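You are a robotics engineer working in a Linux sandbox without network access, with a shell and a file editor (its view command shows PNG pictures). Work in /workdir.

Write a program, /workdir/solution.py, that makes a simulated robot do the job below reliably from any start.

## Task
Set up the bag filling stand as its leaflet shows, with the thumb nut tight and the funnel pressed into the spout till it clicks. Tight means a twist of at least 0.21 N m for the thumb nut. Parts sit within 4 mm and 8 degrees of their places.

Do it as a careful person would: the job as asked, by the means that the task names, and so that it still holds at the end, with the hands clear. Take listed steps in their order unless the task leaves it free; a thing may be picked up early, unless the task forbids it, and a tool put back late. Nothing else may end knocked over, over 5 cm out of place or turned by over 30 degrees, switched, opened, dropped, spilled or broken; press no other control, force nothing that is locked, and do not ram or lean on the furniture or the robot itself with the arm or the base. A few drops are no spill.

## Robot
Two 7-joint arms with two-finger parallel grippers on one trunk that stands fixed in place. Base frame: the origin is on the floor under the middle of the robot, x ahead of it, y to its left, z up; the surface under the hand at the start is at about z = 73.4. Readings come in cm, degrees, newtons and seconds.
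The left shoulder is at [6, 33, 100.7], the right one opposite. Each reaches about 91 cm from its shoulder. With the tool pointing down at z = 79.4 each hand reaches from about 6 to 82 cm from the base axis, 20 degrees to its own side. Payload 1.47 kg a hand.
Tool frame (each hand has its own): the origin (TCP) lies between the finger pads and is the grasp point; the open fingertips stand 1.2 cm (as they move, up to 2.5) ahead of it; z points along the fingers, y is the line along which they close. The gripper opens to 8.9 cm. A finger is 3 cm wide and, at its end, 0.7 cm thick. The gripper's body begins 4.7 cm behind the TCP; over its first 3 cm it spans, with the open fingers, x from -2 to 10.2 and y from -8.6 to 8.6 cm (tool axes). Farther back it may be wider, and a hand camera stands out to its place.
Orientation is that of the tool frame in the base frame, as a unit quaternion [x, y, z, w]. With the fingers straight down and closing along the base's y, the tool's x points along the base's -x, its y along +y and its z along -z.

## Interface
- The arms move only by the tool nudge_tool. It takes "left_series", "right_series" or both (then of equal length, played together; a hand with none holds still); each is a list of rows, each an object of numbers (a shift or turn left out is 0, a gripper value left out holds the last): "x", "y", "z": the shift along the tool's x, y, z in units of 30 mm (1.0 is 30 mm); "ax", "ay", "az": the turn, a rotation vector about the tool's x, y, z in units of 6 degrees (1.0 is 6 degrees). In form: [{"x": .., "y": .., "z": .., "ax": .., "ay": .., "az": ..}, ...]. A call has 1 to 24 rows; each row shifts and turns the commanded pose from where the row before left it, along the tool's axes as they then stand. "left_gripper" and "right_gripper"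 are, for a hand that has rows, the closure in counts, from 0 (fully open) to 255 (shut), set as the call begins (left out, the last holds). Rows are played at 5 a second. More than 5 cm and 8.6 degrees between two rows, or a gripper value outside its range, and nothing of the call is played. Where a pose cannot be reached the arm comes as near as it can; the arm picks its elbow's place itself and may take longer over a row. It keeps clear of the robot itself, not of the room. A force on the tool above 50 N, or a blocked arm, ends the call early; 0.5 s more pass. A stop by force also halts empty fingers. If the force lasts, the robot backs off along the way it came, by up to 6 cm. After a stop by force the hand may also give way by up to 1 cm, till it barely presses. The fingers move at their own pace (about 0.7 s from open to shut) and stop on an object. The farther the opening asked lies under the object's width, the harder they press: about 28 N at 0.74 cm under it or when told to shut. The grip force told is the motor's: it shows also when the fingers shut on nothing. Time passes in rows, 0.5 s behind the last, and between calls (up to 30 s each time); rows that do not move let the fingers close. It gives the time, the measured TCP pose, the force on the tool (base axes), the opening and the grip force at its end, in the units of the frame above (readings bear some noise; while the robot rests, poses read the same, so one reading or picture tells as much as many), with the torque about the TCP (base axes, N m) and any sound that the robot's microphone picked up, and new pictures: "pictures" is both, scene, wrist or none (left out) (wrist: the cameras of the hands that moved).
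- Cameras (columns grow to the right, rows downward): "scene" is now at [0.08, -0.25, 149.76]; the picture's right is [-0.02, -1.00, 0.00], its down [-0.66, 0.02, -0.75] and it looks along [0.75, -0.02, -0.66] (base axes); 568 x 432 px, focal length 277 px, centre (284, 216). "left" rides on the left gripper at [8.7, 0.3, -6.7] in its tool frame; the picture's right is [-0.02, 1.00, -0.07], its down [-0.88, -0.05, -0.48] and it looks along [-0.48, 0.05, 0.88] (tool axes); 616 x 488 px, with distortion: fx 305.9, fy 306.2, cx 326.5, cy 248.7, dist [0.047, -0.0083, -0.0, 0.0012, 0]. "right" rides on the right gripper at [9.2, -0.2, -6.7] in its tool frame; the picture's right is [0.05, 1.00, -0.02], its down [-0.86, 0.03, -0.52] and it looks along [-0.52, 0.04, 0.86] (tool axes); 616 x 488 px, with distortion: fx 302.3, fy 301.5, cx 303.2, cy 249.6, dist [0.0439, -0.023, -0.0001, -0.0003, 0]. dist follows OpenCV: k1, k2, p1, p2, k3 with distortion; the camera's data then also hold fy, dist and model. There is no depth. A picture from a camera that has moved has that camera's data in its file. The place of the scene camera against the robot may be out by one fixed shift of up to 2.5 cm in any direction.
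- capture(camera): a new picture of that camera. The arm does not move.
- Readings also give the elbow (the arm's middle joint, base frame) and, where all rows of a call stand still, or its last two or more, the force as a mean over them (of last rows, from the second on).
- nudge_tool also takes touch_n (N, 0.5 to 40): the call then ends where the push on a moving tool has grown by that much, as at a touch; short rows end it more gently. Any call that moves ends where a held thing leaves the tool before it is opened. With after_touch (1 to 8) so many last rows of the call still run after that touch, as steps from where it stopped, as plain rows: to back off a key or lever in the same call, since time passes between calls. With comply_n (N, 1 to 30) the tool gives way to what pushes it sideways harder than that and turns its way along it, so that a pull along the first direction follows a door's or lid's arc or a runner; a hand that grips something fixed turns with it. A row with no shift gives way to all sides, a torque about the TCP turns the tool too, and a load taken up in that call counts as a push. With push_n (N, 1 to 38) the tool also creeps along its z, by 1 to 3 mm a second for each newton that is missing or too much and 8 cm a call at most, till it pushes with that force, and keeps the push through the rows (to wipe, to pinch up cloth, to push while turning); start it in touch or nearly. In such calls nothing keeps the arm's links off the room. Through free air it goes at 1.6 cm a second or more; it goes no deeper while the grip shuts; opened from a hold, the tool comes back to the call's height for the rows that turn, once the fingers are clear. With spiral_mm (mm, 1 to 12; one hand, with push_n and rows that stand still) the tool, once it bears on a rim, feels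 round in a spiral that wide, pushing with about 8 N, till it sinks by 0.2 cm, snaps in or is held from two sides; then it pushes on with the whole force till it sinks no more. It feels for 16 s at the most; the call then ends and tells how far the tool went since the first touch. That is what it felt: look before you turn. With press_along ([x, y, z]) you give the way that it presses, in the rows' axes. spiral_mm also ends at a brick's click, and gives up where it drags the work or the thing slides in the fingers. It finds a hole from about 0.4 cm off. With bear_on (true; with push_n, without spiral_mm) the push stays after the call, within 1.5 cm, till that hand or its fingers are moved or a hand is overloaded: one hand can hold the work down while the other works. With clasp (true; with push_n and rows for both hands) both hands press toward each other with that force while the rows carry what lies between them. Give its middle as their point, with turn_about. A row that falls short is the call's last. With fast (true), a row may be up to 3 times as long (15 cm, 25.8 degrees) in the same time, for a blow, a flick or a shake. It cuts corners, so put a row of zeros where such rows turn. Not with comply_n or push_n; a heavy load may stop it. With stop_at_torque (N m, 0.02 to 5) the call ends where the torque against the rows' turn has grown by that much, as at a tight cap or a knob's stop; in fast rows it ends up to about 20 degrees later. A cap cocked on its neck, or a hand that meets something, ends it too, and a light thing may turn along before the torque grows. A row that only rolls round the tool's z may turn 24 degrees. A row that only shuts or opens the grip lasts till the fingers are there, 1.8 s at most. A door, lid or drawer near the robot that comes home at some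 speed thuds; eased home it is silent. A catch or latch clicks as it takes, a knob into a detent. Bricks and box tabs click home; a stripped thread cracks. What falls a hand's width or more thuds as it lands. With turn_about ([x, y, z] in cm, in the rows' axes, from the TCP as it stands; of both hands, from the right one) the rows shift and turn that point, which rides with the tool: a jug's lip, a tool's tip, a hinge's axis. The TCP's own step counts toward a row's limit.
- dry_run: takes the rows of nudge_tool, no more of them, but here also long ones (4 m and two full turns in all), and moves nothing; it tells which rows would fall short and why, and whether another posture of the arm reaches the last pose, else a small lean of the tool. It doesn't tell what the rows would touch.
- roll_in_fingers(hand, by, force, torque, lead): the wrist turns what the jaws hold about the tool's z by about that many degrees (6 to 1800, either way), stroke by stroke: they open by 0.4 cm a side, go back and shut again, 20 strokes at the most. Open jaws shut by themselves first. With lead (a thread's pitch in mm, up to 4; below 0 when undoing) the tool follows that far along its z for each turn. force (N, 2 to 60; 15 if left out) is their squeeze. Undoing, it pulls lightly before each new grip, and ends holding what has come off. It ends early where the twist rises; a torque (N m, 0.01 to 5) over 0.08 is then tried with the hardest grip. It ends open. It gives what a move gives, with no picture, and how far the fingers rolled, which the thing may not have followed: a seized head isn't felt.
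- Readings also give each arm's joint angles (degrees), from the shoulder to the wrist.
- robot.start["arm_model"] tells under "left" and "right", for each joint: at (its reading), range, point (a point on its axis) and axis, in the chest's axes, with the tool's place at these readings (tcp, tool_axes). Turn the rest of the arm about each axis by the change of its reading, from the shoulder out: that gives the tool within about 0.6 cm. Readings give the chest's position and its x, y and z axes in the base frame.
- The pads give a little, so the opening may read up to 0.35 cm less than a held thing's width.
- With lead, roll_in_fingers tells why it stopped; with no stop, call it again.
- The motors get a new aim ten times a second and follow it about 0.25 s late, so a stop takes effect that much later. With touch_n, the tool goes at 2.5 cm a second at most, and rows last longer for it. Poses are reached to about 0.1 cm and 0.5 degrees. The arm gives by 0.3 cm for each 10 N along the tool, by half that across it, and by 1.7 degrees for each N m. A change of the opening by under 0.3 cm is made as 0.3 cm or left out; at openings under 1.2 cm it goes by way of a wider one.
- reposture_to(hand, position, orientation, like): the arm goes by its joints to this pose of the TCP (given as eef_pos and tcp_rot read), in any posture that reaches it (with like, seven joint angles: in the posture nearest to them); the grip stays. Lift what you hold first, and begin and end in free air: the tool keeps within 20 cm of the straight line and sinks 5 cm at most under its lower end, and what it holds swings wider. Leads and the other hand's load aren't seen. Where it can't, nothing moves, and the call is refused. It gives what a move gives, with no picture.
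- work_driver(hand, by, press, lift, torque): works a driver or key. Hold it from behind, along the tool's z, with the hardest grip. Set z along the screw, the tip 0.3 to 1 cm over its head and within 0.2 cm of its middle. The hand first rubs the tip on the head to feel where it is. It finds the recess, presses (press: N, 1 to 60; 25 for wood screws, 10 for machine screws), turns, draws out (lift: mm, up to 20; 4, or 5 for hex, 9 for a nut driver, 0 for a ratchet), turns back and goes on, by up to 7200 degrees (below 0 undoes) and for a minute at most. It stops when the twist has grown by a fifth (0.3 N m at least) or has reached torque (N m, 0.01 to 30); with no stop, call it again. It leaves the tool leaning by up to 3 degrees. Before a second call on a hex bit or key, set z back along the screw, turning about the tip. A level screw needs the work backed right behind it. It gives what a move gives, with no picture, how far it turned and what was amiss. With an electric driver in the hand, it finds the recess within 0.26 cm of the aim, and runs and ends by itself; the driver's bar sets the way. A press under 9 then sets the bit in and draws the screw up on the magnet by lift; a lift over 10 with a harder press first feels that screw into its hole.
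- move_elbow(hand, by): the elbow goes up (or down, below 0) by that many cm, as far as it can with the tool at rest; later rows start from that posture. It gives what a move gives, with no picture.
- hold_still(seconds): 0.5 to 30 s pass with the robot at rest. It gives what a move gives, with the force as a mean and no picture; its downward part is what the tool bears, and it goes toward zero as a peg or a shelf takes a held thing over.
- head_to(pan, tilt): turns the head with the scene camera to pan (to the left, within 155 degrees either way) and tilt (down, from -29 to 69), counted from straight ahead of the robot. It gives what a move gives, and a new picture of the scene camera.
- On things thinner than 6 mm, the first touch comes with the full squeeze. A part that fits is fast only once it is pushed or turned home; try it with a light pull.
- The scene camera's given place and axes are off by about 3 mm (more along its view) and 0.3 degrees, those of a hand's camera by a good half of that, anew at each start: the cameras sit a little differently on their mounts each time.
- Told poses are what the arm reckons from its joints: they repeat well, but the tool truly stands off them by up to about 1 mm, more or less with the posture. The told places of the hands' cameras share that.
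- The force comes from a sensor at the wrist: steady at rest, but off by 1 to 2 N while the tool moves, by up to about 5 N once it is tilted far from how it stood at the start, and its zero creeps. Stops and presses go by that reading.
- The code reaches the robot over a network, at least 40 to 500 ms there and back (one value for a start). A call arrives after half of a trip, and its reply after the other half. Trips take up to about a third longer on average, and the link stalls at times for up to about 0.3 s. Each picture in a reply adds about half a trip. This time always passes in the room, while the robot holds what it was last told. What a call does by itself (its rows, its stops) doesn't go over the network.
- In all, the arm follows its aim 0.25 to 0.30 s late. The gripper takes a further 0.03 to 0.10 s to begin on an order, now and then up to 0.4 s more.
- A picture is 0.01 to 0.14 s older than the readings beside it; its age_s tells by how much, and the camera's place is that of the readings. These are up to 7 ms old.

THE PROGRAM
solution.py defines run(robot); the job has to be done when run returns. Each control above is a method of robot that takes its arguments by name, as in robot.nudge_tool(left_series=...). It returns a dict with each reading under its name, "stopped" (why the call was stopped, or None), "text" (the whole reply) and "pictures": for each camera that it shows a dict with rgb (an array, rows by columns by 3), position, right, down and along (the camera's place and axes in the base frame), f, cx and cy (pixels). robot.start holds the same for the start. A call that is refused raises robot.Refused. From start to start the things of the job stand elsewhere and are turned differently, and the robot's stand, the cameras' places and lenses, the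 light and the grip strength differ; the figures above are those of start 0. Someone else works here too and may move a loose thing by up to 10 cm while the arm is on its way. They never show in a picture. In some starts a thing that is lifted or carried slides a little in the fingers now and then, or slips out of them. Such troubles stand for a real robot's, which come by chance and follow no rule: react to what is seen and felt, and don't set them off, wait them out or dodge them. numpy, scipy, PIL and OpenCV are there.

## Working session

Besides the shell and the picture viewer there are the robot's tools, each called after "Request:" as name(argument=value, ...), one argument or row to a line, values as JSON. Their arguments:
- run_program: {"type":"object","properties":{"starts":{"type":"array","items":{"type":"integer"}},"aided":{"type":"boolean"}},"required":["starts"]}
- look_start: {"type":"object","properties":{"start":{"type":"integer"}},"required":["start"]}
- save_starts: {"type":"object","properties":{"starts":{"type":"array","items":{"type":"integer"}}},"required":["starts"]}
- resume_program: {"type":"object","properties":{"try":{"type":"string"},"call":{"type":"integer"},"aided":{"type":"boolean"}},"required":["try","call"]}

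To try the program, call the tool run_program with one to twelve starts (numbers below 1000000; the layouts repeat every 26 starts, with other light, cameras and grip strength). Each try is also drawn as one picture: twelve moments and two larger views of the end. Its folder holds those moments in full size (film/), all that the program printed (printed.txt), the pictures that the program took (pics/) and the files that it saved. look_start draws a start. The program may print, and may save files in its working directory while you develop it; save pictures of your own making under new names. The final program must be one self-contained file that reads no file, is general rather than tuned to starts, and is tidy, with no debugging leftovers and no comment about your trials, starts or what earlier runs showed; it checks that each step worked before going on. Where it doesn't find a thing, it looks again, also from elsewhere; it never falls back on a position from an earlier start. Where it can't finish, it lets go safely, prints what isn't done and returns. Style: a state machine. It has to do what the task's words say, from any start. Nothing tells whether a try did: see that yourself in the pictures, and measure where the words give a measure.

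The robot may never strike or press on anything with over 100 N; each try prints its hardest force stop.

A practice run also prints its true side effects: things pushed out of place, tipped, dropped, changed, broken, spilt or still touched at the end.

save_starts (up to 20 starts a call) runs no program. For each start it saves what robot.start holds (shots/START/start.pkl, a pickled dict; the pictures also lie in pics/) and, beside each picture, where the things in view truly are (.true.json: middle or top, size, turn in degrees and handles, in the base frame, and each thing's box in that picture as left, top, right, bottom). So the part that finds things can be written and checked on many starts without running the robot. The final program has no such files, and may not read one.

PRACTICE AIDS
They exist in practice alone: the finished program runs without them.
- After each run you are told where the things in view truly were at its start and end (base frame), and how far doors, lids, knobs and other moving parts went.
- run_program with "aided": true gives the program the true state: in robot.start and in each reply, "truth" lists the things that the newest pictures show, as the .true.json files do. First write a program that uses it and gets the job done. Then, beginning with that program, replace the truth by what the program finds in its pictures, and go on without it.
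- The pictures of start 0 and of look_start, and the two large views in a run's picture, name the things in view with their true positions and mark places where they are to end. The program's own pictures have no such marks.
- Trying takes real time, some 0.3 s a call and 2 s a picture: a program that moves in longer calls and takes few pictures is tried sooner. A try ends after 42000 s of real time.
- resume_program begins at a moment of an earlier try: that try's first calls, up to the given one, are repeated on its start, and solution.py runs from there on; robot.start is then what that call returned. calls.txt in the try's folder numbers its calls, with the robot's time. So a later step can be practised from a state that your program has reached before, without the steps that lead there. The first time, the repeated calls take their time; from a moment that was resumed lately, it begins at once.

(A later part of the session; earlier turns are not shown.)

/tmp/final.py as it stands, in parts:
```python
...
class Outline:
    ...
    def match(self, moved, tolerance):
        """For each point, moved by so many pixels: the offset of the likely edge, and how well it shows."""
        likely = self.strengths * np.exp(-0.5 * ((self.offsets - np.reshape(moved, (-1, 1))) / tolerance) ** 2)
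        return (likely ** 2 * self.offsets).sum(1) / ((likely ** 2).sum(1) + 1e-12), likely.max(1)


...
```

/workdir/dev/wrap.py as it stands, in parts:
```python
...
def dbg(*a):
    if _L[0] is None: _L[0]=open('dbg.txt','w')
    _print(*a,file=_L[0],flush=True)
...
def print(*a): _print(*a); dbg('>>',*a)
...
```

```bash
cd /workdir && grep -v "^BASE" runs/039_start65/dbg.txt | cut -c1-230 | head -135
```

```text
    #1 capture
    #2 capture
STATE recover call 287 real 2
    #288 t578 set_opening r rows1 {'right_gripper': 32} [65.44, -17.28, 101.89] F [-0.02, -0.03, -0.27] T [0.01, 0.0, 0.0] w 7.81 0.1 
    #289 t580 move r rows6 {} [65.44, -17.32, 106.87] F [0.0, -0.4, -0.2] T [0.08, 0.0, 0.0] w 7.81 0.0 
STATE inspect call 289 real 4
    #290 capture
    #291 t583 travel r rows12 {'right_gripper': 0} [63.92, -18.86, 100.95] F [0.0, 0.1, -0.2] T [0.01, -0.01, -0.01] w 8.88 0.0  q [23 12 -9 99 -2 53 69]
    #292 capture
  track_stand True stand base like 0.62 stand base err [-0.02  0.06 -0.1 ] tilt 0.0/0 yaw -53.1/-53.0 0.2s
  seated True bag spout like 0.65 bag spout err [0.05 0.03 0.02] tilt 0.3/0 0.0s offset [-0.04 -0.03 -0.08]
>> The bag spout is in its place.
STATE choose call 292 real 9
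  plan funnel 2.5 right pitch 30 yaw/lean -20.324578567578868 [-10.07 -27.19   0.  ]  0.1s
STATE approach call 292 real 9
    #293 t587 travel r rows8 {'right_gripper': 181} [56.58, -30.89, 90.8] F [0.1, 0.0, 0.2] T [0.02, 0.02, 0.0] w 2.55 0.0  q [ 18  -1 -15 138 -35  19  54]
    #294 capture
  track True funnel like 0.62 funnel err [ 0.11 -0.04 -0.06] tilt 59.0/59 0.1s
    #295 t589 travel r rows4 {'right_gripper': 181} [56.63, -30.75, 83.85] F [-0.1, 0.0, -0.2] T [0.01, -0.02, 0.0] w 2.55 0.0  q [ 18   9 -18 138 -52   9  71]
    #296 capture
  track True funnel like 0.65 funnel err [ 0.12 -0.07 -0.06] tilt 59.0/59 0.1s
STATE take call 296 real 15
    #297 t592 move r rows6 {'touch_n': 4} [58.97, -31.75, 79.55] F [-0.2, 0.0, 0.0] T [0.02, -0.02, 0.01] w 2.55 0.0 
    #298 t593 set_opening r rows1 {'right_gripper': 255} [58.97, -31.76, 79.58] F [-0.04, -0.25, 0.6] T [-0.09, 0.02, 0.02] w 0.64 27.1 
    #299 t595 move r rows4 {'touch_n': 8} [58.86, -31.81, 82.54] F [0.1, -0.1, -0.5] T [0.05, 0.01, 0.0] w 0.64 27.4 
STATE carry call 299 real 21
    #300 capture
  held 0.60 d [-0.11  0.07  0.  ] [ 1.63 -0.08  0.32] funnel err [ 0.07 -0.08  0.01] tilt 59.0/59 0.4s
    #301 t601 travel r rows20 {} [59.73, -18.71, 105.24] F [-0.1, 0.0, -0.7] T [0.0, -0.01, 0.01] w 0.64 27.4  q [ 20  21   8  78 -31  91 -66]
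STATE align call 301 real 30
    #302 capture
  held 0.59 d [-0.01  0.03  0.03] [0.7  0.07 0.11] funnel err [0.15 0.01 0.08] tilt 0.9/1 0.3s
  track_stand True stand base like 0.00 stand base err [ 0.08  0.07 -0.1 ] tilt 0.0/0 yaw -53.0/-53.0 0.1s
    #303 t603 move r rows5 {} [59.81, -18.72, 101.26] F [-0.1, -0.1, -0.3] T [0.04, 0.01, 0.01] w 0.64 27.8 
    #304 t604 move r rows1 {} [59.8, -18.59, 101.23] F [-0.1, -0.1, -0.5] T [0.03, 0.01, 0.01] w 0.64 27.0 
    #305 capture
  held 0.61 d [0.   0.01 0.  ] [ 0.12 -0.06 -0.02] funnel err [ 0.2  -0.03  0.05] tilt 0.1/0 0.3s
  track_stand True stand base like 0.00 stand base err [ 0.06  0.06 -0.1 ] tilt 0.0/0 yaw -52.5/-53.0 0.1s
    #306 t606 move r rows1 {} [59.85, -18.87, 101.16] F [-0.2, -0.6, -0.7] T [0.08, -0.01, 0.02] w 0.64 28.1 
STATE insert call 306 real 38
    #307 t609 lower r rows14 {'touch_n': 4} [59.83, -18.88, 99.1] F [0.1, -0.3, 0.6] T [0.04, -0.1, 0.01] w 0.64 27.0 {'stopped': '14 (right hand): the force on the tool changed by as much as was asked; the commanded pose now '}
    #308 t610 set_opening r rows1 {'right_gripper': 193} [59.82, -18.88, 99.07] F [-0.15, -0.14, 0.12] T [0.03, -0.03, 0.02] w 2.21 0.0 
    #309 t612 move r rows5 {} [59.29, -16.39, 103.37] F [-0.1, -0.1, -0.2] T [0.01, -0.02, 0.01] w 2.21 0.1 
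STATE inspect call 309 real 47
    #310 capture
    #311 t617 travel r rows16 {'right_gripper': 0} [63.21, -16.57, 106.4] F [-0.2, 0.0, 0.1] T [0.01, -0.03, 0.0] w 8.88 0.1  q [15 11  2 90 -5 63  1]
    #312 capture
  track_stand True stand base like 0.00 stand base err [ 0.07  0.03 -0.1 ] tilt 0.0/0 yaw -52.5/-53.0 0.2s
  seated True funnel like 0.65 funnel err [ 0.06 -0.02  0.03] tilt 0.4/0 0.1s offset [-0.01  0.04  0.18]
>> The funnel is in its place.
STATE choose call 312 real 53
STATE touch_funnel call 312 real 53
    #313 t621 travel r rows5 {'right_gripper': 226} [65.12, -18.71, 101.98] F [0.0, 0.0, -0.3] T [0.01, 0.0, 0.0] w 1.04 0.0  q [12 27  2 71  0 81 -1]
    #314 t627 lower r rows24 {'touch_n': 4} [65.12, -18.68, 95.78] F [-0.3, 0.0, 2.2] T [0.02, -0.02, 0.0] w 1.04 0.0 
    #315 t628 lower r rows5 {'touch_n': 4} [65.13, -18.68, 95.76] F [-0.9, -0.1, 1.3] T [0.01, -0.02, 0.0] w 1.01 0.1 {'stopped': '3 (right hand): the force on the tool changed by as much as was asked; the commanded pose now l'}
STATE press_funnel call 315 real 63
    #316 t629 press_funnel r rows1 {} [65.15, -18.68, 95.75] F [-1.1, -0.3, 3.0] T [0.03, -0.06, 0.0] w 1.01 0.0 
    #317 t630 press_funnel r rows1 {} [65.12, -18.66, 95.7] F [-0.8, -0.6, 5.4] T [0.03, -0.08, -0.01] w 1.01 0.1 
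    #318 t631 press_funnel r rows1 {} [65.11, -18.66, 95.67] F [-1.3, 0.0, 7.8] T [0.03, -0.1, 0.0] w 1.01 0.1 
    #319 t632 press_funnel r rows1 {} [65.11, -18.67, 95.65] F [-1.9, 0.1, 9.3] T [0.0, -0.11, 0.0] w 1.01 0.0 
    #320 t633 press_funnel r rows1 {} [65.1, -18.69, 95.66] F [-1.1, -0.4, 11.4] T [0.04, -0.14, 0.01] w 1.01 0.1 
    #321 t634 press_funnel r rows1 {} [65.1, -18.68, 95.65] F [-2.0, -0.6, 13.9] T [0.02, -0.1, 0.0] w 1.01 0.0 
    #322 t634 press_funnel r rows1 {} [65.1, -18.68, 95.63] F [-3.1, -1.0, 16.6] T [0.03, -0.07, -0.01] w 1.01 0.1 
    #323 t635 press_funnel r rows1 {} [65.08, -18.69, 95.62] F [-1.8, -0.2, 18.4] T [0.03, -0.12, 0.0] w 1.01 0.1 
    #324 t636 press_funnel r rows1 {} [65.1, -18.7, 95.59] F [-2.3, -0.4, 20.7] T [0.04, -0.07, 0.0] w 1.01 0.0 
    #325 t637 press_funnel r rows1 {} [65.09, -18.7, 95.58] F [-1.4, -0.5, 21.8] T [0.03, -0.09, 0.0] w 1.01 0.2 
    #326 t638 press_funnel r rows1 {} [65.05, -18.7, 95.48] F [-3.2, -0.9, 23.6] T [0.0, -0.06, -0.02] w 1.01 0.2 {'heard': 'snap'}
    #327 t640 relax r rows4 {} [65.02, -18.7, 95.5] F [3.61, 0.86, 11.71] T [0.03, -0.24, -0.02] w 1.01 0.1 
    #328 t641 relax r rows4 {} [64.88, -18.73, 95.51] F [2.07, 0.48, 7.22] T [0.06, -0.15, -0.01] w 1.01 0.0 
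    #329 t643 relax r rows4 {} [64.86, -18.72, 95.53] F [2.78, 0.67, 3.63] T [0.08, -0.13, 0.0] w 1.01 0.0 
    #330 t644 relax r rows4 {} [64.85, -18.68, 95.54] F [2.21, 0.16, 2.36] T [0.04, -0.09, 0.0] w 1.01 0.1 
    #331 t646 relax r rows4 {} [64.84, -18.76, 95.56] F [1.33, 0.84, 1.45] T [0.07, -0.07, -0.02] w 1.01 0.1 
    #332 t647 relax r rows4 {} [64.86, -18.73, 95.59] F [0.39, 0.45, 0.64] T [0.05, -0.04, -0.01] w 1.01 0.1 
    #333 t649 move r rows7 {} [64.9, -18.79, 101.59] F [-0.4, -0.1, -0.2] T [0.02, -0.07, -0.01] w 1.04 0.1 
>> The funnel has clicked into the spout.
STATE choose call 333 real 108
STATE check_stand call 333 real 108
    #334 t653 travel r rows11 {'right_gripper': 0} [65.14, -20.3, 112.59] F [-0.3, 0.0, -0.1] T [0.02, -0.05, 0.0] w 8.88 0.1  q [17 14 -5 77 -1 73 53]
    #335 capture
    #336 t659 travel r rows24 {'right_gripper': 0} [52.39, -15.27, 94.42] F [-0.2, 0.2, 0.1] T [-0.01, -0.02, -0.02] w 8.88 0.1  q [ 21  -7   1 139 -29  22 -72]
    #337 t660 travel r rows2 {'right_gripper': 0} [52.44, -15.23, 89.25] F [-0.1, 0.0, 0.2] T [0.01, -0.01, 0.0] w 8.88 0.0  q [ 18   0   1 141 -42  14 -60]
    #338 capture
  track_stand True stand base like 0.51 stand base err [ 0.13  0.11 -0.1 ] tilt 0.0/0 yaw -52.8/-53.0 0.2s
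  seated False funnel like 0.44 funnel err [ 0.03 -0.05  0.01] tilt 1.6/0 0.1s offset [-0.32  0.14  0.07]
>> Setback: the funnel is no longer in its place.
STATE recover call 338 real 118
    #339 t662 set_opening r rows1 {'right_gripper': 0} [52.4, -15.25, 89.15] F [-0.24, 0.04, 0.12] T [0.01, -0.05, 0.0] w 8.88 0.2 
    #340 t663 move r rows5 {} [49.87, -15.24, 93.46] F [-0.4, 0.1, -0.1] T [0.0, -0.06, -0.01] w 8.88 0.1 
STATE choose call 340 real 121
  plan funnel 0.0 right pitch 0 yaw/lean 22.383589038363677 [ 1.65  0.04 -0.  ]  0.0s
STATE approach call 340 real 121
    #341 t668 travel r rows18 {'right_gripper': 181} [62.97, -14.27, 110.8] F [-0.2, 0.0, 0.0] T [0.01, -0.03, -0.01] w 2.6 0.1  q [19 29 -3 53  3 96 -5]
    #342 capture
  track True funnel like 0.59 funnel err [-0.03 -0.06 -0.06] tilt 0.4/0 0.1s
    #343 t670 travel r rows4 {'right_gripper': 181} [63.02, -14.09, 103.53] F [-0.1, 0.0, -0.1] T [0.02, -0.02, 0.0] w 2.6 0.0  q [20 26 -3 71  2 83 -4]
    #344 capture
  track True funnel like 0.66 funnel err [-0.01 -0.05  0.  ] tilt 0.1/0 0.1s
STATE take call 344 real 128
    #345 t673 move r rows5 {'touch_n': 4} [63.04, -14.04, 98.63] F [-0.3, 0.0, 0.1] T [0.01, -0.06, 0.0] w 2.6 0.1 
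    #346 t674 set_opening r rows1 {'right_gripper': 255} [62.99, -14.02, 98.68] F [0.24, 0.05, 1.0] T [-0.04, -0.1, 0.03] w 0.76 27.6 
    #347 t676 move r rows4 {'touch_n': 8} [63.05, -14.16, 101.5] F [0.3, -2.2, -2.4] T [-0.23, -0.07, -0.01] w 0.76 28.0 
STATE carry call 347 real 136
    #348 capture
  held 0.65 d [-0.01  0.01  0.04] [1.58 0.69 0.2 ] funnel err [ 0.03 -0.04  0.04] tilt 1.5/2 0.3s
    #349 t679 travel r rows5 {} [62.09, -14.55, 104.97] F [-0.1, -0.1, -1.3] T [0.07, 0.01, 0.0] w 0.67 27.2  q [ 19  24  -1  71   0  85 -20]
STATE align call 349 real 142
    #350 capture
  held 0.58 d [0.   0.06 0.03] [ 4.8  -0.31  0.02] funnel err [ 0.03 -0.01  0.11] tilt 5.7/6 0.3s
  track_stand True stand base like 0.49 stand base err [ 0.03  0.03 -0.1 ] tilt 0.0/0 yaw -52.9/-53.0 0.1s
    #351 t681 move r rows5 {} [61.92, -14.41, 100.91] F [-0.2, 0.0, -1.0] T [0.06, 0.0, -0.01] w 0.67 27.4 
    #352 capture
  held 0.63 d [ 0.01  0.02 -0.  ] [ 0.16 -0.01  0.15] funnel err [ 0.11 -0.02  0.04] tilt 0.3/0 0.3s
  track_stand True stand base like 0.53 stand base err [ 0.03  0.05 -0.1 ] tilt 0.0/0 yaw -53.0/-53.0 0.1s
STATE insert call 352 real 150
    #353 t686 lower r rows14 {'touch_n': 4} [61.88, -14.43, 98.68] F [-0.1, 0.0, 0.3] T [0.03, -0.05, -0.01] w 0.67 27.4 {'stopped': '14 (right hand): the force on the tool changed by as much as was asked; the commanded pose now '
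    #354 t687 set_opening r rows1 {'right_gripper': 193} [61.88, -14.43, 98.67] F [-0.22, 0.04, 0.23] T [0.03, -0.02, 0.0] w 2.21 0.1 
    #355 t688 move r rows6 {} [61.58, -14.02, 103.59] F [0.0, -0.2, -0.1] T [0.04, -0.01, 0.0] w 2.21 0.2 
STATE inspect call 355 real 159
    #356 capture
    #357 t692 travel r rows11 {'right_gripper': 0} [64.21, -17.96, 106.75] F [-0.3, 0.2, 0.0] T [-0.02, -0.04, -0.01] w 8.88 0.0  q [23 12 -9 89 -2 63 38]
    #358 capture
  track_stand True stand base like 0.54 stand base err [ 0.02  0.04 -0.1 ] tilt 0.0/0 yaw -52.9/-53.0 0.2s
  seated True funnel like 0.64 funnel err [ 0.03 -0.02 -0.01] tilt 0.0/0 0.1s offset [-0.    0.02  0.04]
>> The funnel is in its place.
STATE choose call 358 real 164
STATE touch_funnel call 358 real 164
    #359 t696 travel r rows9 {'right_gripper': 226} [65.02, -18.71, 101.68] F [-0.1, 0.2, 0.2] T [-0.02, -0.02, 0.0] w 1.04 0.0  q [16 27 -3 72  1 80 -1]
    #360 t702 lower r rows24 {'touch_n': 4} [65.02, -18.71, 95.64] F [-0.1, 0.2, 0.9] T [0.02, -0.03, -0.01] w 1.04 0.1 {'stopped': '24 (right hand): the force on the tool changed by as much as was asked; the commanded pose now '}
STATE press_funnel call 360 real 171
    #361 t703 press_funnel r rows1 {} [65.03, -18.71, 95.62] F [-0.7, 0.1, 3.1] T [-0.01, -0.02, -0.01] w 1.04 0.1 
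    #362 t704 press_funnel r rows1 {} [65.04, -18.71, 95.6] F [-1.9, -0.2, 5.7] T [-0.02, -0.01, -0.01] w 1.04 0.1 
    #363 t705 press_funnel r rows1 {} [65.03, -18.71, 95.59] F [0.0, 0.5, 6.9] T [0.01, -0.03, 0.0] w 1.04 0.0 
    #364 t706 press_funnel r rows1 {} [65.03, -18.7, 95.57] F [-0.9, 0.2, 9.1] T [0.01, -0.01, -0.01] w 1.04 0.0 
    #365 t707 press_funnel r rows1 {} [65.03, -18.7, 95.55] F [-2.4, 0.0, 11.8] T [-0.01, -0.01, -0.01] w 1.04 0.0 
    #366 t708 press_funnel r rows1 {} [65.03, -18.7, 95.53] F [-1.6, -0.3, 14.0] T [-0.01, -0.03, -0.01] w 1.01 0.0 
```

View /workdir/runs/039_start65/film.png

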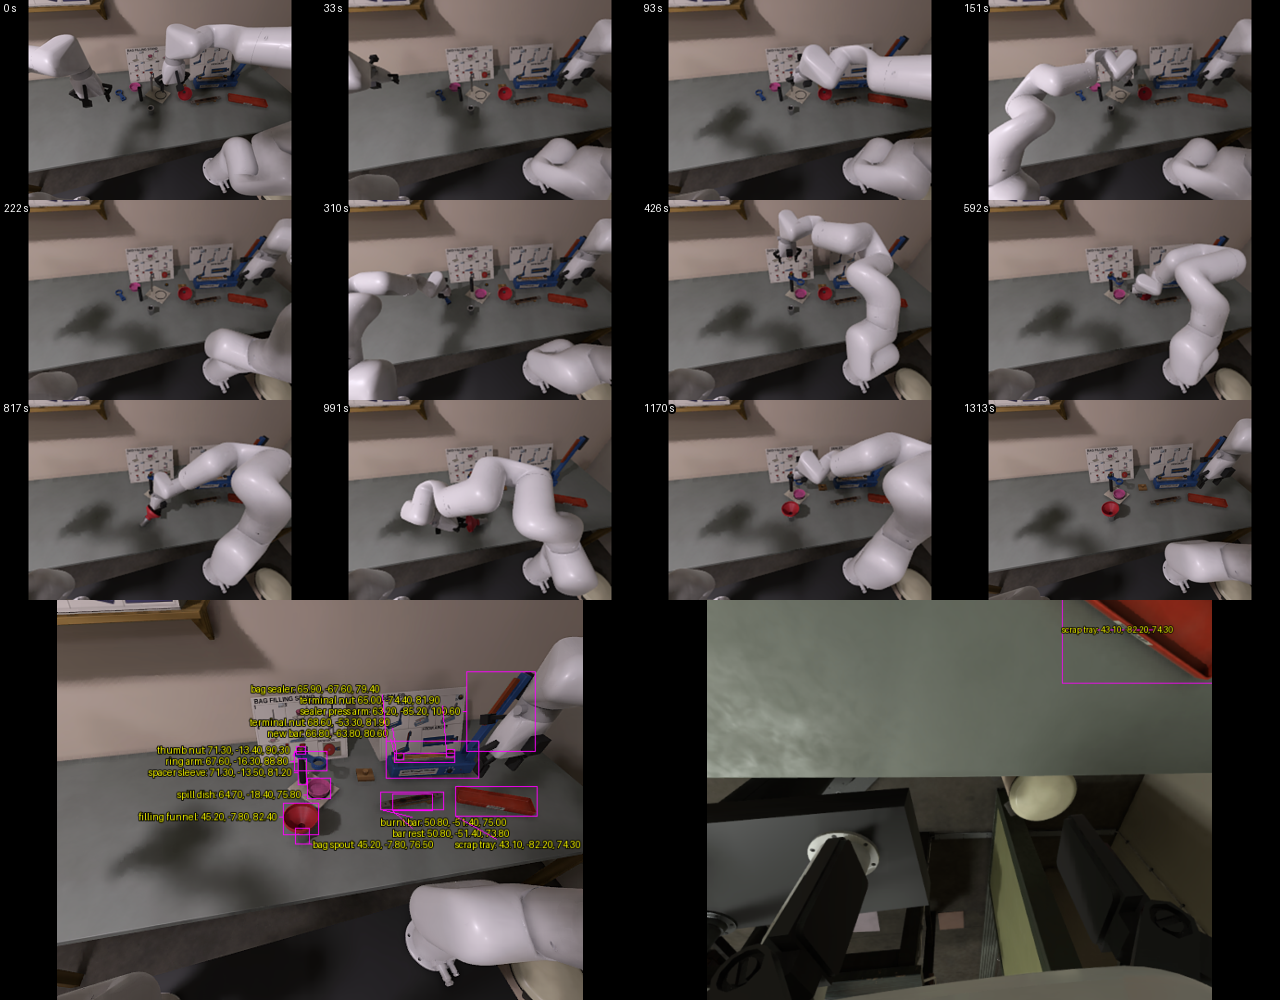

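```bash
cd /workdir && python3 - <<'EOF'
import re,glob,numpy as np
R={}
for f in sorted(glob.glob('runs/0[23]*/dbg.txt')):
    st=None
    for l in open(f):
        if l.startswith('STATE'): st=l.split()[1]
        m=re.match(r'  seated (\w+) (.*?) like ([\d.]+).*?tilt ([\d.]+).*offset \[(.*)\]',l)
        if m:
            o=np.array(m[5].split(),float); R.setdefault((st,m[2]),[]).append((round(float(np.hypot(*o[:2])),2),float(o[2]),float(m[4]),m[1][0],f.split('/')[1]))
for k,v in sorted(R.items()):
    print(k,len(v),'xy',[(a[0],a[3],a[4]) for a in sorted(v)[-5:]]); T=[a for a in v if a[3]=='T']; print('     z',sorted(a[1] for a in T)[:3],sorted(a[1] for a in T)[-4:],'tilt',sorted(a[2] for a in T)[-4:])
EOF
grep -v "^BASE" runs/039_start65/dbg.txt | cut -c1-210 | sed -n '136,400p' | grep -v "capture\|track_stand\|relax" | head -120
```

```text
('check_nut', 'ring arm') 75 xy [(0.08, 'T', '036_start49'), (0.08, 'T', '029_start104'), (0.08, 'T', '024_start62'), (0.09, 'T', '029_start111'), (0.1, 'T', '024_start57')]
     z [-0.23, -0.21, -0.17] [0.15, 0.18, 0.2, 0.21] tilt [1.9, 2.0, 2.1, 2.5]
('check_stand', 'funnel') 83 xy [(0.24, 'T', '029_start109'), (0.24, 'T', '036_start51'), (0.28, 'T', '029_start106'), (0.29, 'T', '036_start48'), (0.35, 'F', '039_start65')]
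     z [-0.16, -0.05, -0.02] [0.24, 0.25, 0.25, 0.28] tilt [1.3, 1.4, 2.0, 3.0]
('check_stand', 'spill dish') 82 xy [(0.23, 'T', '021_start34'), (0.27, 'T', '021_start6'), (0.27, 'T', '020_start10'), (0.33, 'T', '027_start83'), (0.48, 'F', '024_start61')]
     z [-0.17, -0.14, -0.12] [0.16, 0.17, 0.19, 0.31] tilt [1.4, 1.9, 2.1, 2.1]
('choose', 'ring arm') 2 xy [(0.06, 'T', '033_start16'), (0.08, 'T', '034_start16')]
     z [0.22, 0.26] [0.22, 0.26] tilt [6.0, 6.2]
('choose', 'spacer sleeve') 2 xy [(0.06, 'T', '034_start16'), (0.07, 'T', '033_start16')]
     z [-0.03, -0.01] [-0.03, -0.01] tilt [0.0, 0.3]
('choose', 'spill dish') 2 xy [(0.07, 'T', '034_start16'), (0.09, 'T', '033_start16')]
     z [0.05, 0.08] [0.05, 0.08] tilt [1.0, 1.4]
('inspect', 'bag spout') 79 xy [(0.22, 'T', '020_start28'), (0.22, 'T', '024_start57'), (0.24, 'T', '029_start109'), (0.24, 'T', '027_start81'), (0.54, 'F', '024_start61')]
     z [-0.27, -0.21, -0.21] [0.04, 0.08, 0.09, 0.13] tilt [1.2, 1.3, 1.6, 1.8]
('inspect', 'funnel') 78 xy [(0.2, 'T', '020_start28'), (0.23, 'T', '021_start27'), (0.23, 'T', '036_start48'), (0.24, 'F', '024_start57'), (0.91, 'F', '031_start105')]
     z [0.02, 0.03, 0.04] [0.37, 0.4, 0.4, 0.41] tilt [0.7, 0.7, 0.8, 2.0]
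('inspect', 'ring arm') 79 xy [(0.1, 'T', '022_start55'), (0.11, 'T', '029_start111'), (0.11, 'T', '024_start62'), (0.19, 'T', '024_start58'), (0.25, 'F', '024_start61')]
     z [0.06, 0.09, 0.09] [0.33, 0.34, 0.34, 0.43] tilt [6.2, 6.2, 6.4, 6.7]
('inspect', 'spacer sleeve') 78 xy [(0.13, 'T', '038_start30'), (0.13, 'T', '021_start6'), (0.14, 'T', '027_start84'), (0.14, 'T', '038_start28'), (0.17, 'T', '027_start83')]
     z [-0.06, -0.05, -0.05] [0.17, 0.17, 0.19, 0.25] tilt [0.3, 0.3, 0.4, 0.7]
('inspect', 'spill dish') 83 xy [(0.23, 'T', '020_start28'), (0.36, 'F', '020_start6'), (0.67, 'F', '020_start6'), (0.7, 'F', '022_start53'), (0.71, 'F', '024_start59')]
     z [-0.2, -0.15, -0.15] [0.11, 0.12, 0.12, 0.16] tilt [3.0, 3.2, 3.2, 3.6]
('inspect', 'thumb nut') 80 xy [(0.1, 'T', '029_start104'), (0.1, 'T', '020_start9'), (0.11, 'T', '036_start48'), (0.11, 'T', '024_start61'), (0.13, 'T', '024_start58')]
     z [-0.26, -0.23, -0.2] [0.13, 0.15, 0.15, 0.18] tilt [1.8, 1.9, 1.9, 2.0]
    #367 t708 press_funnel r rows1 {} [65.04, -18.69, 95.51] F [-2.5, -0.7, 16.6] T [-0.01, 0.0, -0.01] w 1.01 0.0 
    #368 t709 press_funnel r rows1 {} [65.04, -18.69, 95.5] F [-1.7, -0.9, 18.7] T [-0.03, -0.01, -0.01] w 1.01 0.0 
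    #369 t710 press_funnel r rows1 {} [65.03, -18.7, 95.49] F [-1.3, 0.0, 19.9] T [-0.01, -0.01, -0.02] w 1.01 0.0 
    #370 t711 press_funnel r rows1 {} [65.03, -18.72, 95.47] F [-2.6, -0.4, 22.3] T [-0.02, 0.0, -0.01] w 1.04 0.0 
    #371 t712 press_funnel r rows1 {} [65.02, -18.72, 95.45] F [-1.9, -0.6, 24.4] T [-0.03, -0.01, -0.01] w 1.04 0.1 
    #372 t713 press_funnel r rows1 {} [65.02, -18.74, 95.43] F [-2.2, 0.1, 26.5] T [-0.02, -0.01, -0.02] w 1.04 0.1 
    #373 t714 press_funnel r rows1 {} [65.01, -18.75, 95.42] F [-1.4, -0.1, 28.2] T [-0.02, -0.05, -0.02] w 1.09 0.4 
    #374 t715 press_funnel r rows1 {} [65.01, -18.77, 95.4] F [-2.3, -0.4, 30.8] T [-0.04, -0.01, -0.03] w 1.09 0.4 
    #375 t716 press_funnel r rows1 {} [65.02, -18.78, 95.41] F [-0.9, -0.4, 31.8] T [-0.03, 0.0, -0.02] w 1.09 0.9 
    #376 t717 press_funnel r rows1 {} [65.02, -18.79, 95.39] F [-2.2, -0.9, 34.3] T [-0.03, 0.02, -0.02] w 1.09 0.5 
    #377 t718 press_funnel r rows1 {} [65.01, -18.79, 95.38] F [-1.7, -1.1, 36.6] T [-0.03, 0.01, -0.01] w 1.09 1.1 
    #378 t719 press_funnel r rows1 {} [65.01, -18.81, 95.37] F [-2.0, -0.3, 39.1] T [-0.01, 0.05, -0.03] w 1.12 0.9 
    #379 t720 press_funnel r rows1 {} [65.02, -18.94, 95.08] F [1.4, -1.1, 37.1] T [0.0, -0.14, 0.01] w 0.92 2.9 
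    #380 t721 press_funnel r rows1 {} [65.02, -18.94, 95.07] F [-1.7, -1.3, 39.9] T [-0.02, -0.07, 0.0] w 0.92 2.3 
    #381 t722 press_funnel r rows1 {} [65.02, -18.94, 95.06] F [-2.4, -0.7, 42.3] T [0.02, -0.02, -0.01] w 0.95 3.9 
    #382 t723 press_funnel r rows1 {} [65.01, -18.94, 95.05] F [-1.7, -1.0, 44.6] T [0.01, 0.01, 0.0] w 0.95 3.5 
    #390 t735 move r rows7 {} [64.93, -18.93, 97.39] F [-0.1, 0.0, 0.0] T [0.02, -0.02, -0.01] w 1.04 0.0 {'stopped': '3 (right hand): the held thing left the tool; the commanded pose is now the measured one'}
>> Setback: the funnel did not click.
STATE recover call 390 real 246
    #391 t736 set_opening r rows1 {'right_gripper': 182} [64.93, -18.95, 97.41] F [-0.19, -0.02, 0.12] T [0.01, -0.04, -0.01] w 2.52 0.1 
    #392 t738 move r rows6 {} [64.94, -18.98, 102.33] F [-0.1, 0.0, 0.1] T [0.02, -0.02, -0.01] w 2.52 0.1 
STATE choose call 392 real 248
  plan funnel 0.0 right pitch 0 yaw/lean 6.272538730877044 [ 0.02  0.   -0.  ]  0.0s
STATE approach call 392 real 248
    #393 t740 travel r rows5 {'right_gripper': 181} [65.51, -23.78, 110.61] F [-0.2, 0.1, 0.0] T [0.0, -0.03, -0.01] w 2.52 0.0  q [11 30 -5 51  2 97  1]
  track True funnel like 0.61 funnel err [ 0.03 -0.05 -0.08] tilt 0.3/0 0.1s
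    #395 t741 travel r rows4 {'right_gripper': 181} [65.51, -23.76, 103.54] F [-0.2, -0.1, 0.1] T [0.02, -0.04, 0.0] w 2.52 0.0  q [12 26 -5 70  2 83  0]
  track True funnel like 0.66 funnel err [ 0.03 -0.04 -0.03] tilt 0.2/0 0.1s
STATE take call 396 real 252
    #397 t744 move r rows5 {'touch_n': 4} [65.58, -23.69, 98.5] F [-0.2, -0.2, 0.5] T [0.05, -0.03, 0.0] w 2.52 0.1 
    #398 t746 set_opening r rows1 {'right_gripper': 255} [65.59, -23.61, 98.61] F [-0.07, 0.48, 1.48] T [0.25, 0.02, -0.01] w 0.84 27.9 
    #399 t748 move r rows4 {'touch_n': 8} [65.53, -23.52, 101.4] F [-1.1, 2.3, -1.3] T [0.3, 0.1, 0.03] w 0.81 27.7 
STATE carry call 399 real 260
  held 0.62 d [0.02 0.16 0.06] [-1.3   0.42  0.07] funnel err [ 0.   -0.03 -0.01] tilt 0.6/1 0.3s
    #401 t750 travel r rows4 {} [64.39, -23.81, 104.95] F [-0.2, 0.1, -1.0] T [-0.04, -0.04, -0.01] w 0.67 28.1  q [13 24 -6 71  3 84 14]
STATE align call 401 real 265
  held 0.31 d [ 0.13 -0.03 -0.01] [ 0.9  -1.22  1.07] funnel err [0.16 0.34 0.74] tilt 1.2/8 0.3s
    #403 t752 move r rows5 {} [64.38, -24.2, 103.75] F [-0.2, -5.8, 33.0] T [0.67, 0.32, 0.03] w 0.73 27.9 
    #404 t753 move r rows3 {} [64.36, -23.86, 103.63] F [-1.5, 0.6, 3.6] T [0.23, 0.14, 0.05] w 0.76 28.0 {'stopped': '3 (right hand): the force on the tool passed its limit at 62 N (the readings are from after
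    #405 t754 move r rows3 {} [64.44, -24.02, 103.57] F [-4.2, -5.4, 33.5] T [0.41, 0.07, 0.05] w 0.76 27.8 {'stops so far': '1, the hardest at 62 N'}
  held 0.67 d [-0.17  0.04  0.01] [-0.18 -0.33 -1.6 ] funnel err [ 0.01 -0.06  0.07] tilt 1.5/2 0.3s
    #407 t756 move r rows3 {} [64.51, -23.96, 103.62] F [-1.3, 1.0, 3.8] T [0.21, 0.12, 0.04] w 0.76 27.6 {'stopped': '3 (right hand): the force on the tool passed its limit at 60 N (the readings are from after
    #408 t758 move r rows3 {} [64.56, -24.15, 103.53] F [-5.7, -6.0, 34.7] T [0.41, 0.22, 0.11] w 0.76 27.8 {'stops so far': '2, the hardest at 62 N'}
    #409 t759 move r rows3 {} [64.59, -24.0, 103.59] F [-2.1, 0.8, 4.4] T [0.19, 0.12, 0.06] w 0.76 27.6 {'stopped': '3 (right hand): the force on the tool passed its limit at 61 N (the readings are from after 
  held 0.67 d [-0.01  0.01  0.  ] [-0.52 -0.56 -0.21] funnel err [ 0.02 -0.06 -0.03] tilt 0.8/1 0.3s
    #411 t761 move r rows3 {} [64.46, -24.25, 103.48] F [-5.7, -6.9, 34.8] T [0.3, 0.23, 0.11] w 0.76 27.6 {'stops so far': '3, the hardest at 62 N'}
    #412 t762 move r rows3 {} [64.54, -24.08, 103.57] F [-1.5, 0.6, 4.5] T [0.17, 0.08, 0.04] w 0.76 27.2 {'stopped': '3 (right hand): the force on the tool passed its limit at 62 N (the readings are from after
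    #413 t764 move r rows3 {} [64.54, -24.2, 103.51] F [-5.1, -7.3, 35.1] T [0.34, 0.16, 0.07] w 0.76 28.0 {'stops so far': '4, the hardest at 62 N'}
  held 0.68 d [-0.01  0.01 -0.01] [ 1.05 -0.49 -0.25] funnel err [ 0.01 -0.1   0.01] tilt 2.0/2 0.3s
    #415 t766 move r rows3 {} [64.55, -23.96, 103.56] F [-1.3, 0.3, 4.6] T [0.23, 0.07, 0.05] w 0.76 27.8 {'stopped': '3 (right hand): the force on the tool passed its limit at 59 N (the readings are from after
    #416 t767 move r rows3 {} [64.56, -24.06, 103.51] F [-5.0, -5.8, 34.9] T [0.42, 0.1, 0.08] w 0.76 28.0 {'stops so far': '5, the hardest at 62 N'}
    #417 t768 move r rows3 {} [64.57, -23.9, 103.57] F [-0.7, 0.9, 4.4] T [0.25, 0.02, 0.03] w 0.76 27.8 {'stopped': '3 (right hand): the force on the tool passed its limit at 59 N (the readings are from after 
  held 0.67 d [-0.01  0.    0.  ] [-0.38 -0.42 -0.23] funnel err [-0.05 -0.06 -0.01] tilt 1.5/2 0.3s
    #419 t770 move r rows3 {} [64.51, -24.09, 103.48] F [-5.3, -6.1, 34.9] T [0.41, 0.1, 0.08] w 0.76 27.7 {'stops so far': '6, the hardest at 62 N'}
    #420 t771 move r rows3 {} [64.56, -23.97, 103.55] F [-1.1, 0.6, 5.0] T [0.22, 0.16, 0.04] w 0.76 27.9 {'stopped': '3 (right hand): the force on the tool passed its limit at 61 N (the readings are from after
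    #421 t772 move r rows3 {} [64.53, -24.08, 103.47] F [-5.3, -6.3, 34.6] T [0.42, 0.13, 0.09] w 0.76 27.3 {'stops so far': '7, the hardest at 62 N'}
>> Setback: the funnel does not keep still over its place.
STATE recover call 421 real 319
STATE choose call 427 real 338
STATE carry call 427 real 338
  held 0.68 d [ 0.01 -0.02  0.02] [-1.44  0.22 -0.04] funnel err [ 0.03 -0.07  0.08] tilt 1.6/2 0.3s
    #429 t784 travel r rows3 {} [64.16, -23.54, 104.81] F [-0.2, 0.0, -1.1] T [-0.02, -0.03, 0.0] w 0.67 27.8 {'stops so far': '7, the hardest at 62 N'} q [12 20 -5 77  2 79 17]
STATE align call 429 real 344
  held 0.69 d [ 0.02 -0.08  0.03] [-5.27  0.19 -0.07] funnel err [ 0.01 -0.06  0.05] tilt 5.5/5 0.3s
    #431 t786 move r rows4 {} [64.3, -24.42, 102.76] F [-5.0, -6.4, 20.9] T [0.42, 0.03, 0.13] w 0.73 27.6 {'stops so far': '7, the hardest at 62 N'}
    #432 t787 move r rows2 {} [64.25, -24.61, 102.1] F [-8.2, -15.6, 35.9] T [0.62, 0.14, 0.25] w 0.92 28.0 {'stops so far': '7, the hardest at 62 N'}
    #433 t788 move r rows2 {} [64.4, -24.23, 102.49] F [-1.8, 1.5, 4.7] T [0.49, 0.09, 0.15] w 0.81 28.0 {'stopped': '2 (right hand): the force on the tool passed its limit at 57 N (the readings are from after 
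  held 0.30 d [-0.15  0.08 -0.06] [ 2.34  0.36 -1.43] funnel err [-0.25 -0.23 -0.78] tilt 3.2/13 0.3s
    #435 t790 move r rows2 {} [64.45, -24.78, 102.28] F [-6.8, -8.3, 23.4] T [0.53, 0.27, 0.27] w 0.87 28.0 {'stops so far': '8, the hardest at 62 N'}
    #436 t791 move r rows2 {} [64.46, -24.58, 102.36] F [-10.9, -18.9, 41.5] T [0.44, 0.33, 0.31] w 0.87 28.3 {'stops so far': '8, the hardest at 62 N'}
    #437 t792 move r rows2 {} [64.62, -24.35, 102.6] F [-1.5, 1.5, 4.1] T [0.35, 0.01, 0.09] w 0.81 27.5 {'stopped': '2 (right hand): the force on the tool passed its limit at 58 N (the readings are from after 
  held 0.31 d [0.   0.01 0.  ] [1.13 0.13 0.07] funnel err [-0.2  -0.42 -0.8 ] tilt 1.8/13 0.3s
    #439 t794 move r rows2 {} [64.56, -24.59, 102.61] F [-4.4, -8.8, 24.8] T [0.49, 0.02, 0.11] w 0.84 27.5 {'stops so far': '9, the hardest at 62 N'}
    #440 t796 move r rows3 {} [64.56, -24.65, 102.49] F [-9.2, -20.1, 44.6] T [0.46, 0.03, 0.15] w 0.87 28.2 {'stops so far': '9, the hardest at 62 N'}
    #441 t797 move r rows2 {} [63.69, -21.96, 97.46] F [-0.3, 0.4, 4.1] T [0.29, -0.04, 0.03] w 0.92 27.2 {'stops so far': '9, the hardest at 62 N'}
  held 0.17 d [-0.04  0.01  0.01] [ 0.41 -0.26 -0.31] funnel err [-0.76 -1.   -1.77] tilt 3.1/23 0.3s
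>> Setback: the funnel is not in the fingers as it was.
STATE recover call 442 real 378
STATE put_back call 449 real 399
STATE set_down call 449 real 399
    #450 t812 travel r rows14 {} [46.98, -13.26, 85.55] F [1.5, -2.5, 8.7] T [0.35, 0.17, 0.0] w 0.87 27.7 {'stops so far': '9, the hardest at 62 N'} q [ 19   5   5 131   5  41   2]
  held 0.23 d [ 0.   -0.02  0.05] [ 1.52 -1.12  0.08] funnel err [ 0.12 -0.96 -1.49] tilt 2.1/22 0.3s
    #452 t813 move r rows1 {} [46.48, -13.01, 84.83] F [1.5, -1.4, 6.7] T [0.37, 0.02, -0.07] w 0.95 27.3 {'stops so far': '9, the hardest at 62 N'}
    #453 t817 lower r rows17 {'touch_n': 4} [46.34, -13.03, 81.03] F [0.2, -1.9, 3.7] T [0.33, 0.13, 0.05] w 1.15 28.2 {'stops so far': '9, the hardest at 62 N'}
    #461 t830 set_opening r rows1 {'right_gripper': 179} [46.15, -13.07, 80.07] F [0.0, -0.21, 0.2] T [0.04, -0.01, 0.0] w 2.63 0.1 {'stops so far': '9, the hardest at 62 N'}
    #462 t832 move r rows6 {} [46.05, -13.3, 84.88] F [-0.1, -0.1, 0.0] T [0.03, -0.03, 0.0] w 2.63 0.1 {'stops so far': '9, the hardest at 62 N'}
  locate False funnel like 0.12 funnel err [ 1.41 -2.93 -0.36] tilt 0.0/73 2.8s
  track False funnel like 0.12 funnel err [ 1.41 -2.93 -0.36] tilt 0.0/73 2.9s
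STATE choose call 463 real 452
STATE search call 463 real 452
    #464 t838 travel r rows9 {'right_gripper': 0} [44.52, -7.81, 94.87] F [-0.3, 0.1, -0.1] T [0.0, -0.05, -0.01] w 8.88 0.0 {'stops so far': '9, the hardest at 62 N'} q [ 17 -15  20 145 -33  26  65]
    #466 t840 travel r rows5 {'right_gripper': 0} [38.51, -1.78, 94.98] F [-0.2, 0.0, 0.1] T [0.03, -0.03, 0.01] w 8.88 0.0 {'stops so far': '9, the hardest at 62 N'} q [ 21 -15  29 142 -32  33  75]
    #468 t842 travel r rows0 {'hand': 'right', 'position': [38.51, -1.78, 94.98], 'like': [57.707461829609144, -13.357525745833179, -5.342286662454038, 141.4709581065881, -44.86305561308537, 39.48232036198363, 
    #469 t843 travel r rows4 {'right_gripper': 0} [38.44, -7.81, 94.91] F [0.0, 0.1, -0.1] T [0.0, -0.01, 0.0] w 8.88 0.0 {'stops so far': '9, the hardest at 62 N'} q [ 55 -23  -9 150 -47  37  80]
  locate False funnel like 0.11 funnel err [ 1.41 -2.93 -0.36] tilt 0.0/73 5.6s
  locate True funnel like 0.67 funnel err [0.03 0.02 0.05] tilt 73.2/73 45.5s
STATE choose call 470 real 514
  plan funnel 3.4 right pitch 30 yaw/lean -63.35287734507724 [44.96  1.93 -0.  ]  0.2s
STATE approach call 470 real 514
    #471 t878 travel r rows17 {'right_gripper': 181} [48.63, -11.98, 91.56] F [-0.1, 0.3, 0.0] T [-0.02, -0.02, -0.01] w 2.6 0.0 {'stops so far': '9, the hardest at 62 N'} q [107 -28 -92 133  24  39  56]
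  track True funnel like 0.64 funnel err [-0.09  0.12 -0.03] tilt 72.9/73 0.1s
    #473 t881 travel r rows0 {'hand': 'right', 'position': [48.63, -11.98, 91.56], 'like': [-1.3845910299561548, 3.4261327252415543, 10.963642220120239, 130.0162560115605, 56.26884240391798, 56.172591457551896,
    #474 t883 travel r rows4 {'right_gripper': 181} [48.31, -11.86, 84.37] F [-0.1, 0.1, -0.1] T [0.02, -0.02, -0.01] w 2.6 0.1 {'stops so far': '9, the hardest at 62 N'} q [  0  12  10 131  62  49  25]
  track True funnel like 0.61 funnel err [-0.04  0.08  0.04] tilt 73.2/73 0.1s
STATE take call 475 real 540
    #476 t886 move r rows5 {'touch_n': 4} [48.23, -8.46, 81.03] F [-0.1, 0.0, -0.1] T [0.02, -0.02, 0.0] w 2.6 0.0 {'stops so far': '9, the hardest at 62 N'}
    #477 t887 set_opening r rows1 {'right_gripper': 255} [48.16, -8.35, 81.14] F [-0.77, 0.19, 2.03] T [-0.09, 0.19, -0.02] w 0.59 27.3 {'stops so far': '9, the hardest at 62 N'}
    #478 t889 move r rows4 {'touch_n': 8} [48.24, -8.39, 84.0] F [-0.1, 0.2, -1.2] T [-0.06, -0.09, 0.0] w 0.56 26.8 {'stops so far': '9, the hardest at 62 N'}
STATE carry call 478 real 548
  held 0.64 d [0.11 0.02 0.04] [ 1.95  0.33 -0.75] funnel err [-0.04  0.01 -0.  ] tilt 72.9/73 0.3s
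    #480 t895 travel r rows20 {} [63.99, -13.68, 105.22] F [-0.2, 0.1, -0.9] T [0.08, -0.02, 0.0] w 0.45 26.0 {'stops so far': '9, the hardest at 62 N'} q [  8   6  13 106 -15  41  25]
STATE align call 480 real 563
  held 0.56 d [-0.38  0.12  0.13] [ -3.3  -11.37  -0.54] funnel err [ 0.03 -0.03  0.1 ] tilt 12.3/12 0.3s
    #482 t897 move r rows4 {} [63.99, -12.75, 103.26] F [1.6, 5.9, 18.3] T [-0.21, 0.03, 0.01] w 0.59 26.9 {'stops so far': '9, the hardest at 62 N'}
    #483 t899 move r rows3 {} [64.04, -12.6, 103.14] F [0.6, -0.4, 3.6] T [-0.3, -0.12, 0.05] w 0.59 26.5 {'stopped': '3 (right hand): the arm was blocked; the commanded pose is now the measured one', 'stops so
    #484 t900 move r rows2 {} [64.02, -12.61, 103.11] F [3.8, 7.4, 18.2] T [-0.19, -0.41, 0.17] w 0.64 27.3 {'stops so far': '10, the hardest at 62 N'}
  held 0.27 d [ 0.11 -0.07  0.04] [-0.01  0.97 -1.78] funnel err [ 0.54  0.6  -0.62] tilt 2.7/14 0.3s
    #486 t902 move r rows3 {} [63.73, -12.93, 102.81] F [0.2, -0.6, 3.3] T [-0.39, -0.14, 0.0] w 0.73 28.2 {'stopped': '3 (right hand): the arm was blocked; the commanded pose is now the measured one', 'stops s
    #487 t904 move r rows2 {} [63.82, -12.85, 102.72] F [-0.1, 6.9, 17.2] T [-0.34, -0.12, 0.05] w 0.76 27.9 {'stops so far': '11, the hardest at 62 N'}
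    #488 t905 move r rows2 {} [63.83, -12.75, 102.6] F [-0.1, 14.5, 28.1] T [-0.16, -0.16, 0.12] w 0.81 27.9 {'stops so far': '11, the hardest at 62 N'}
```

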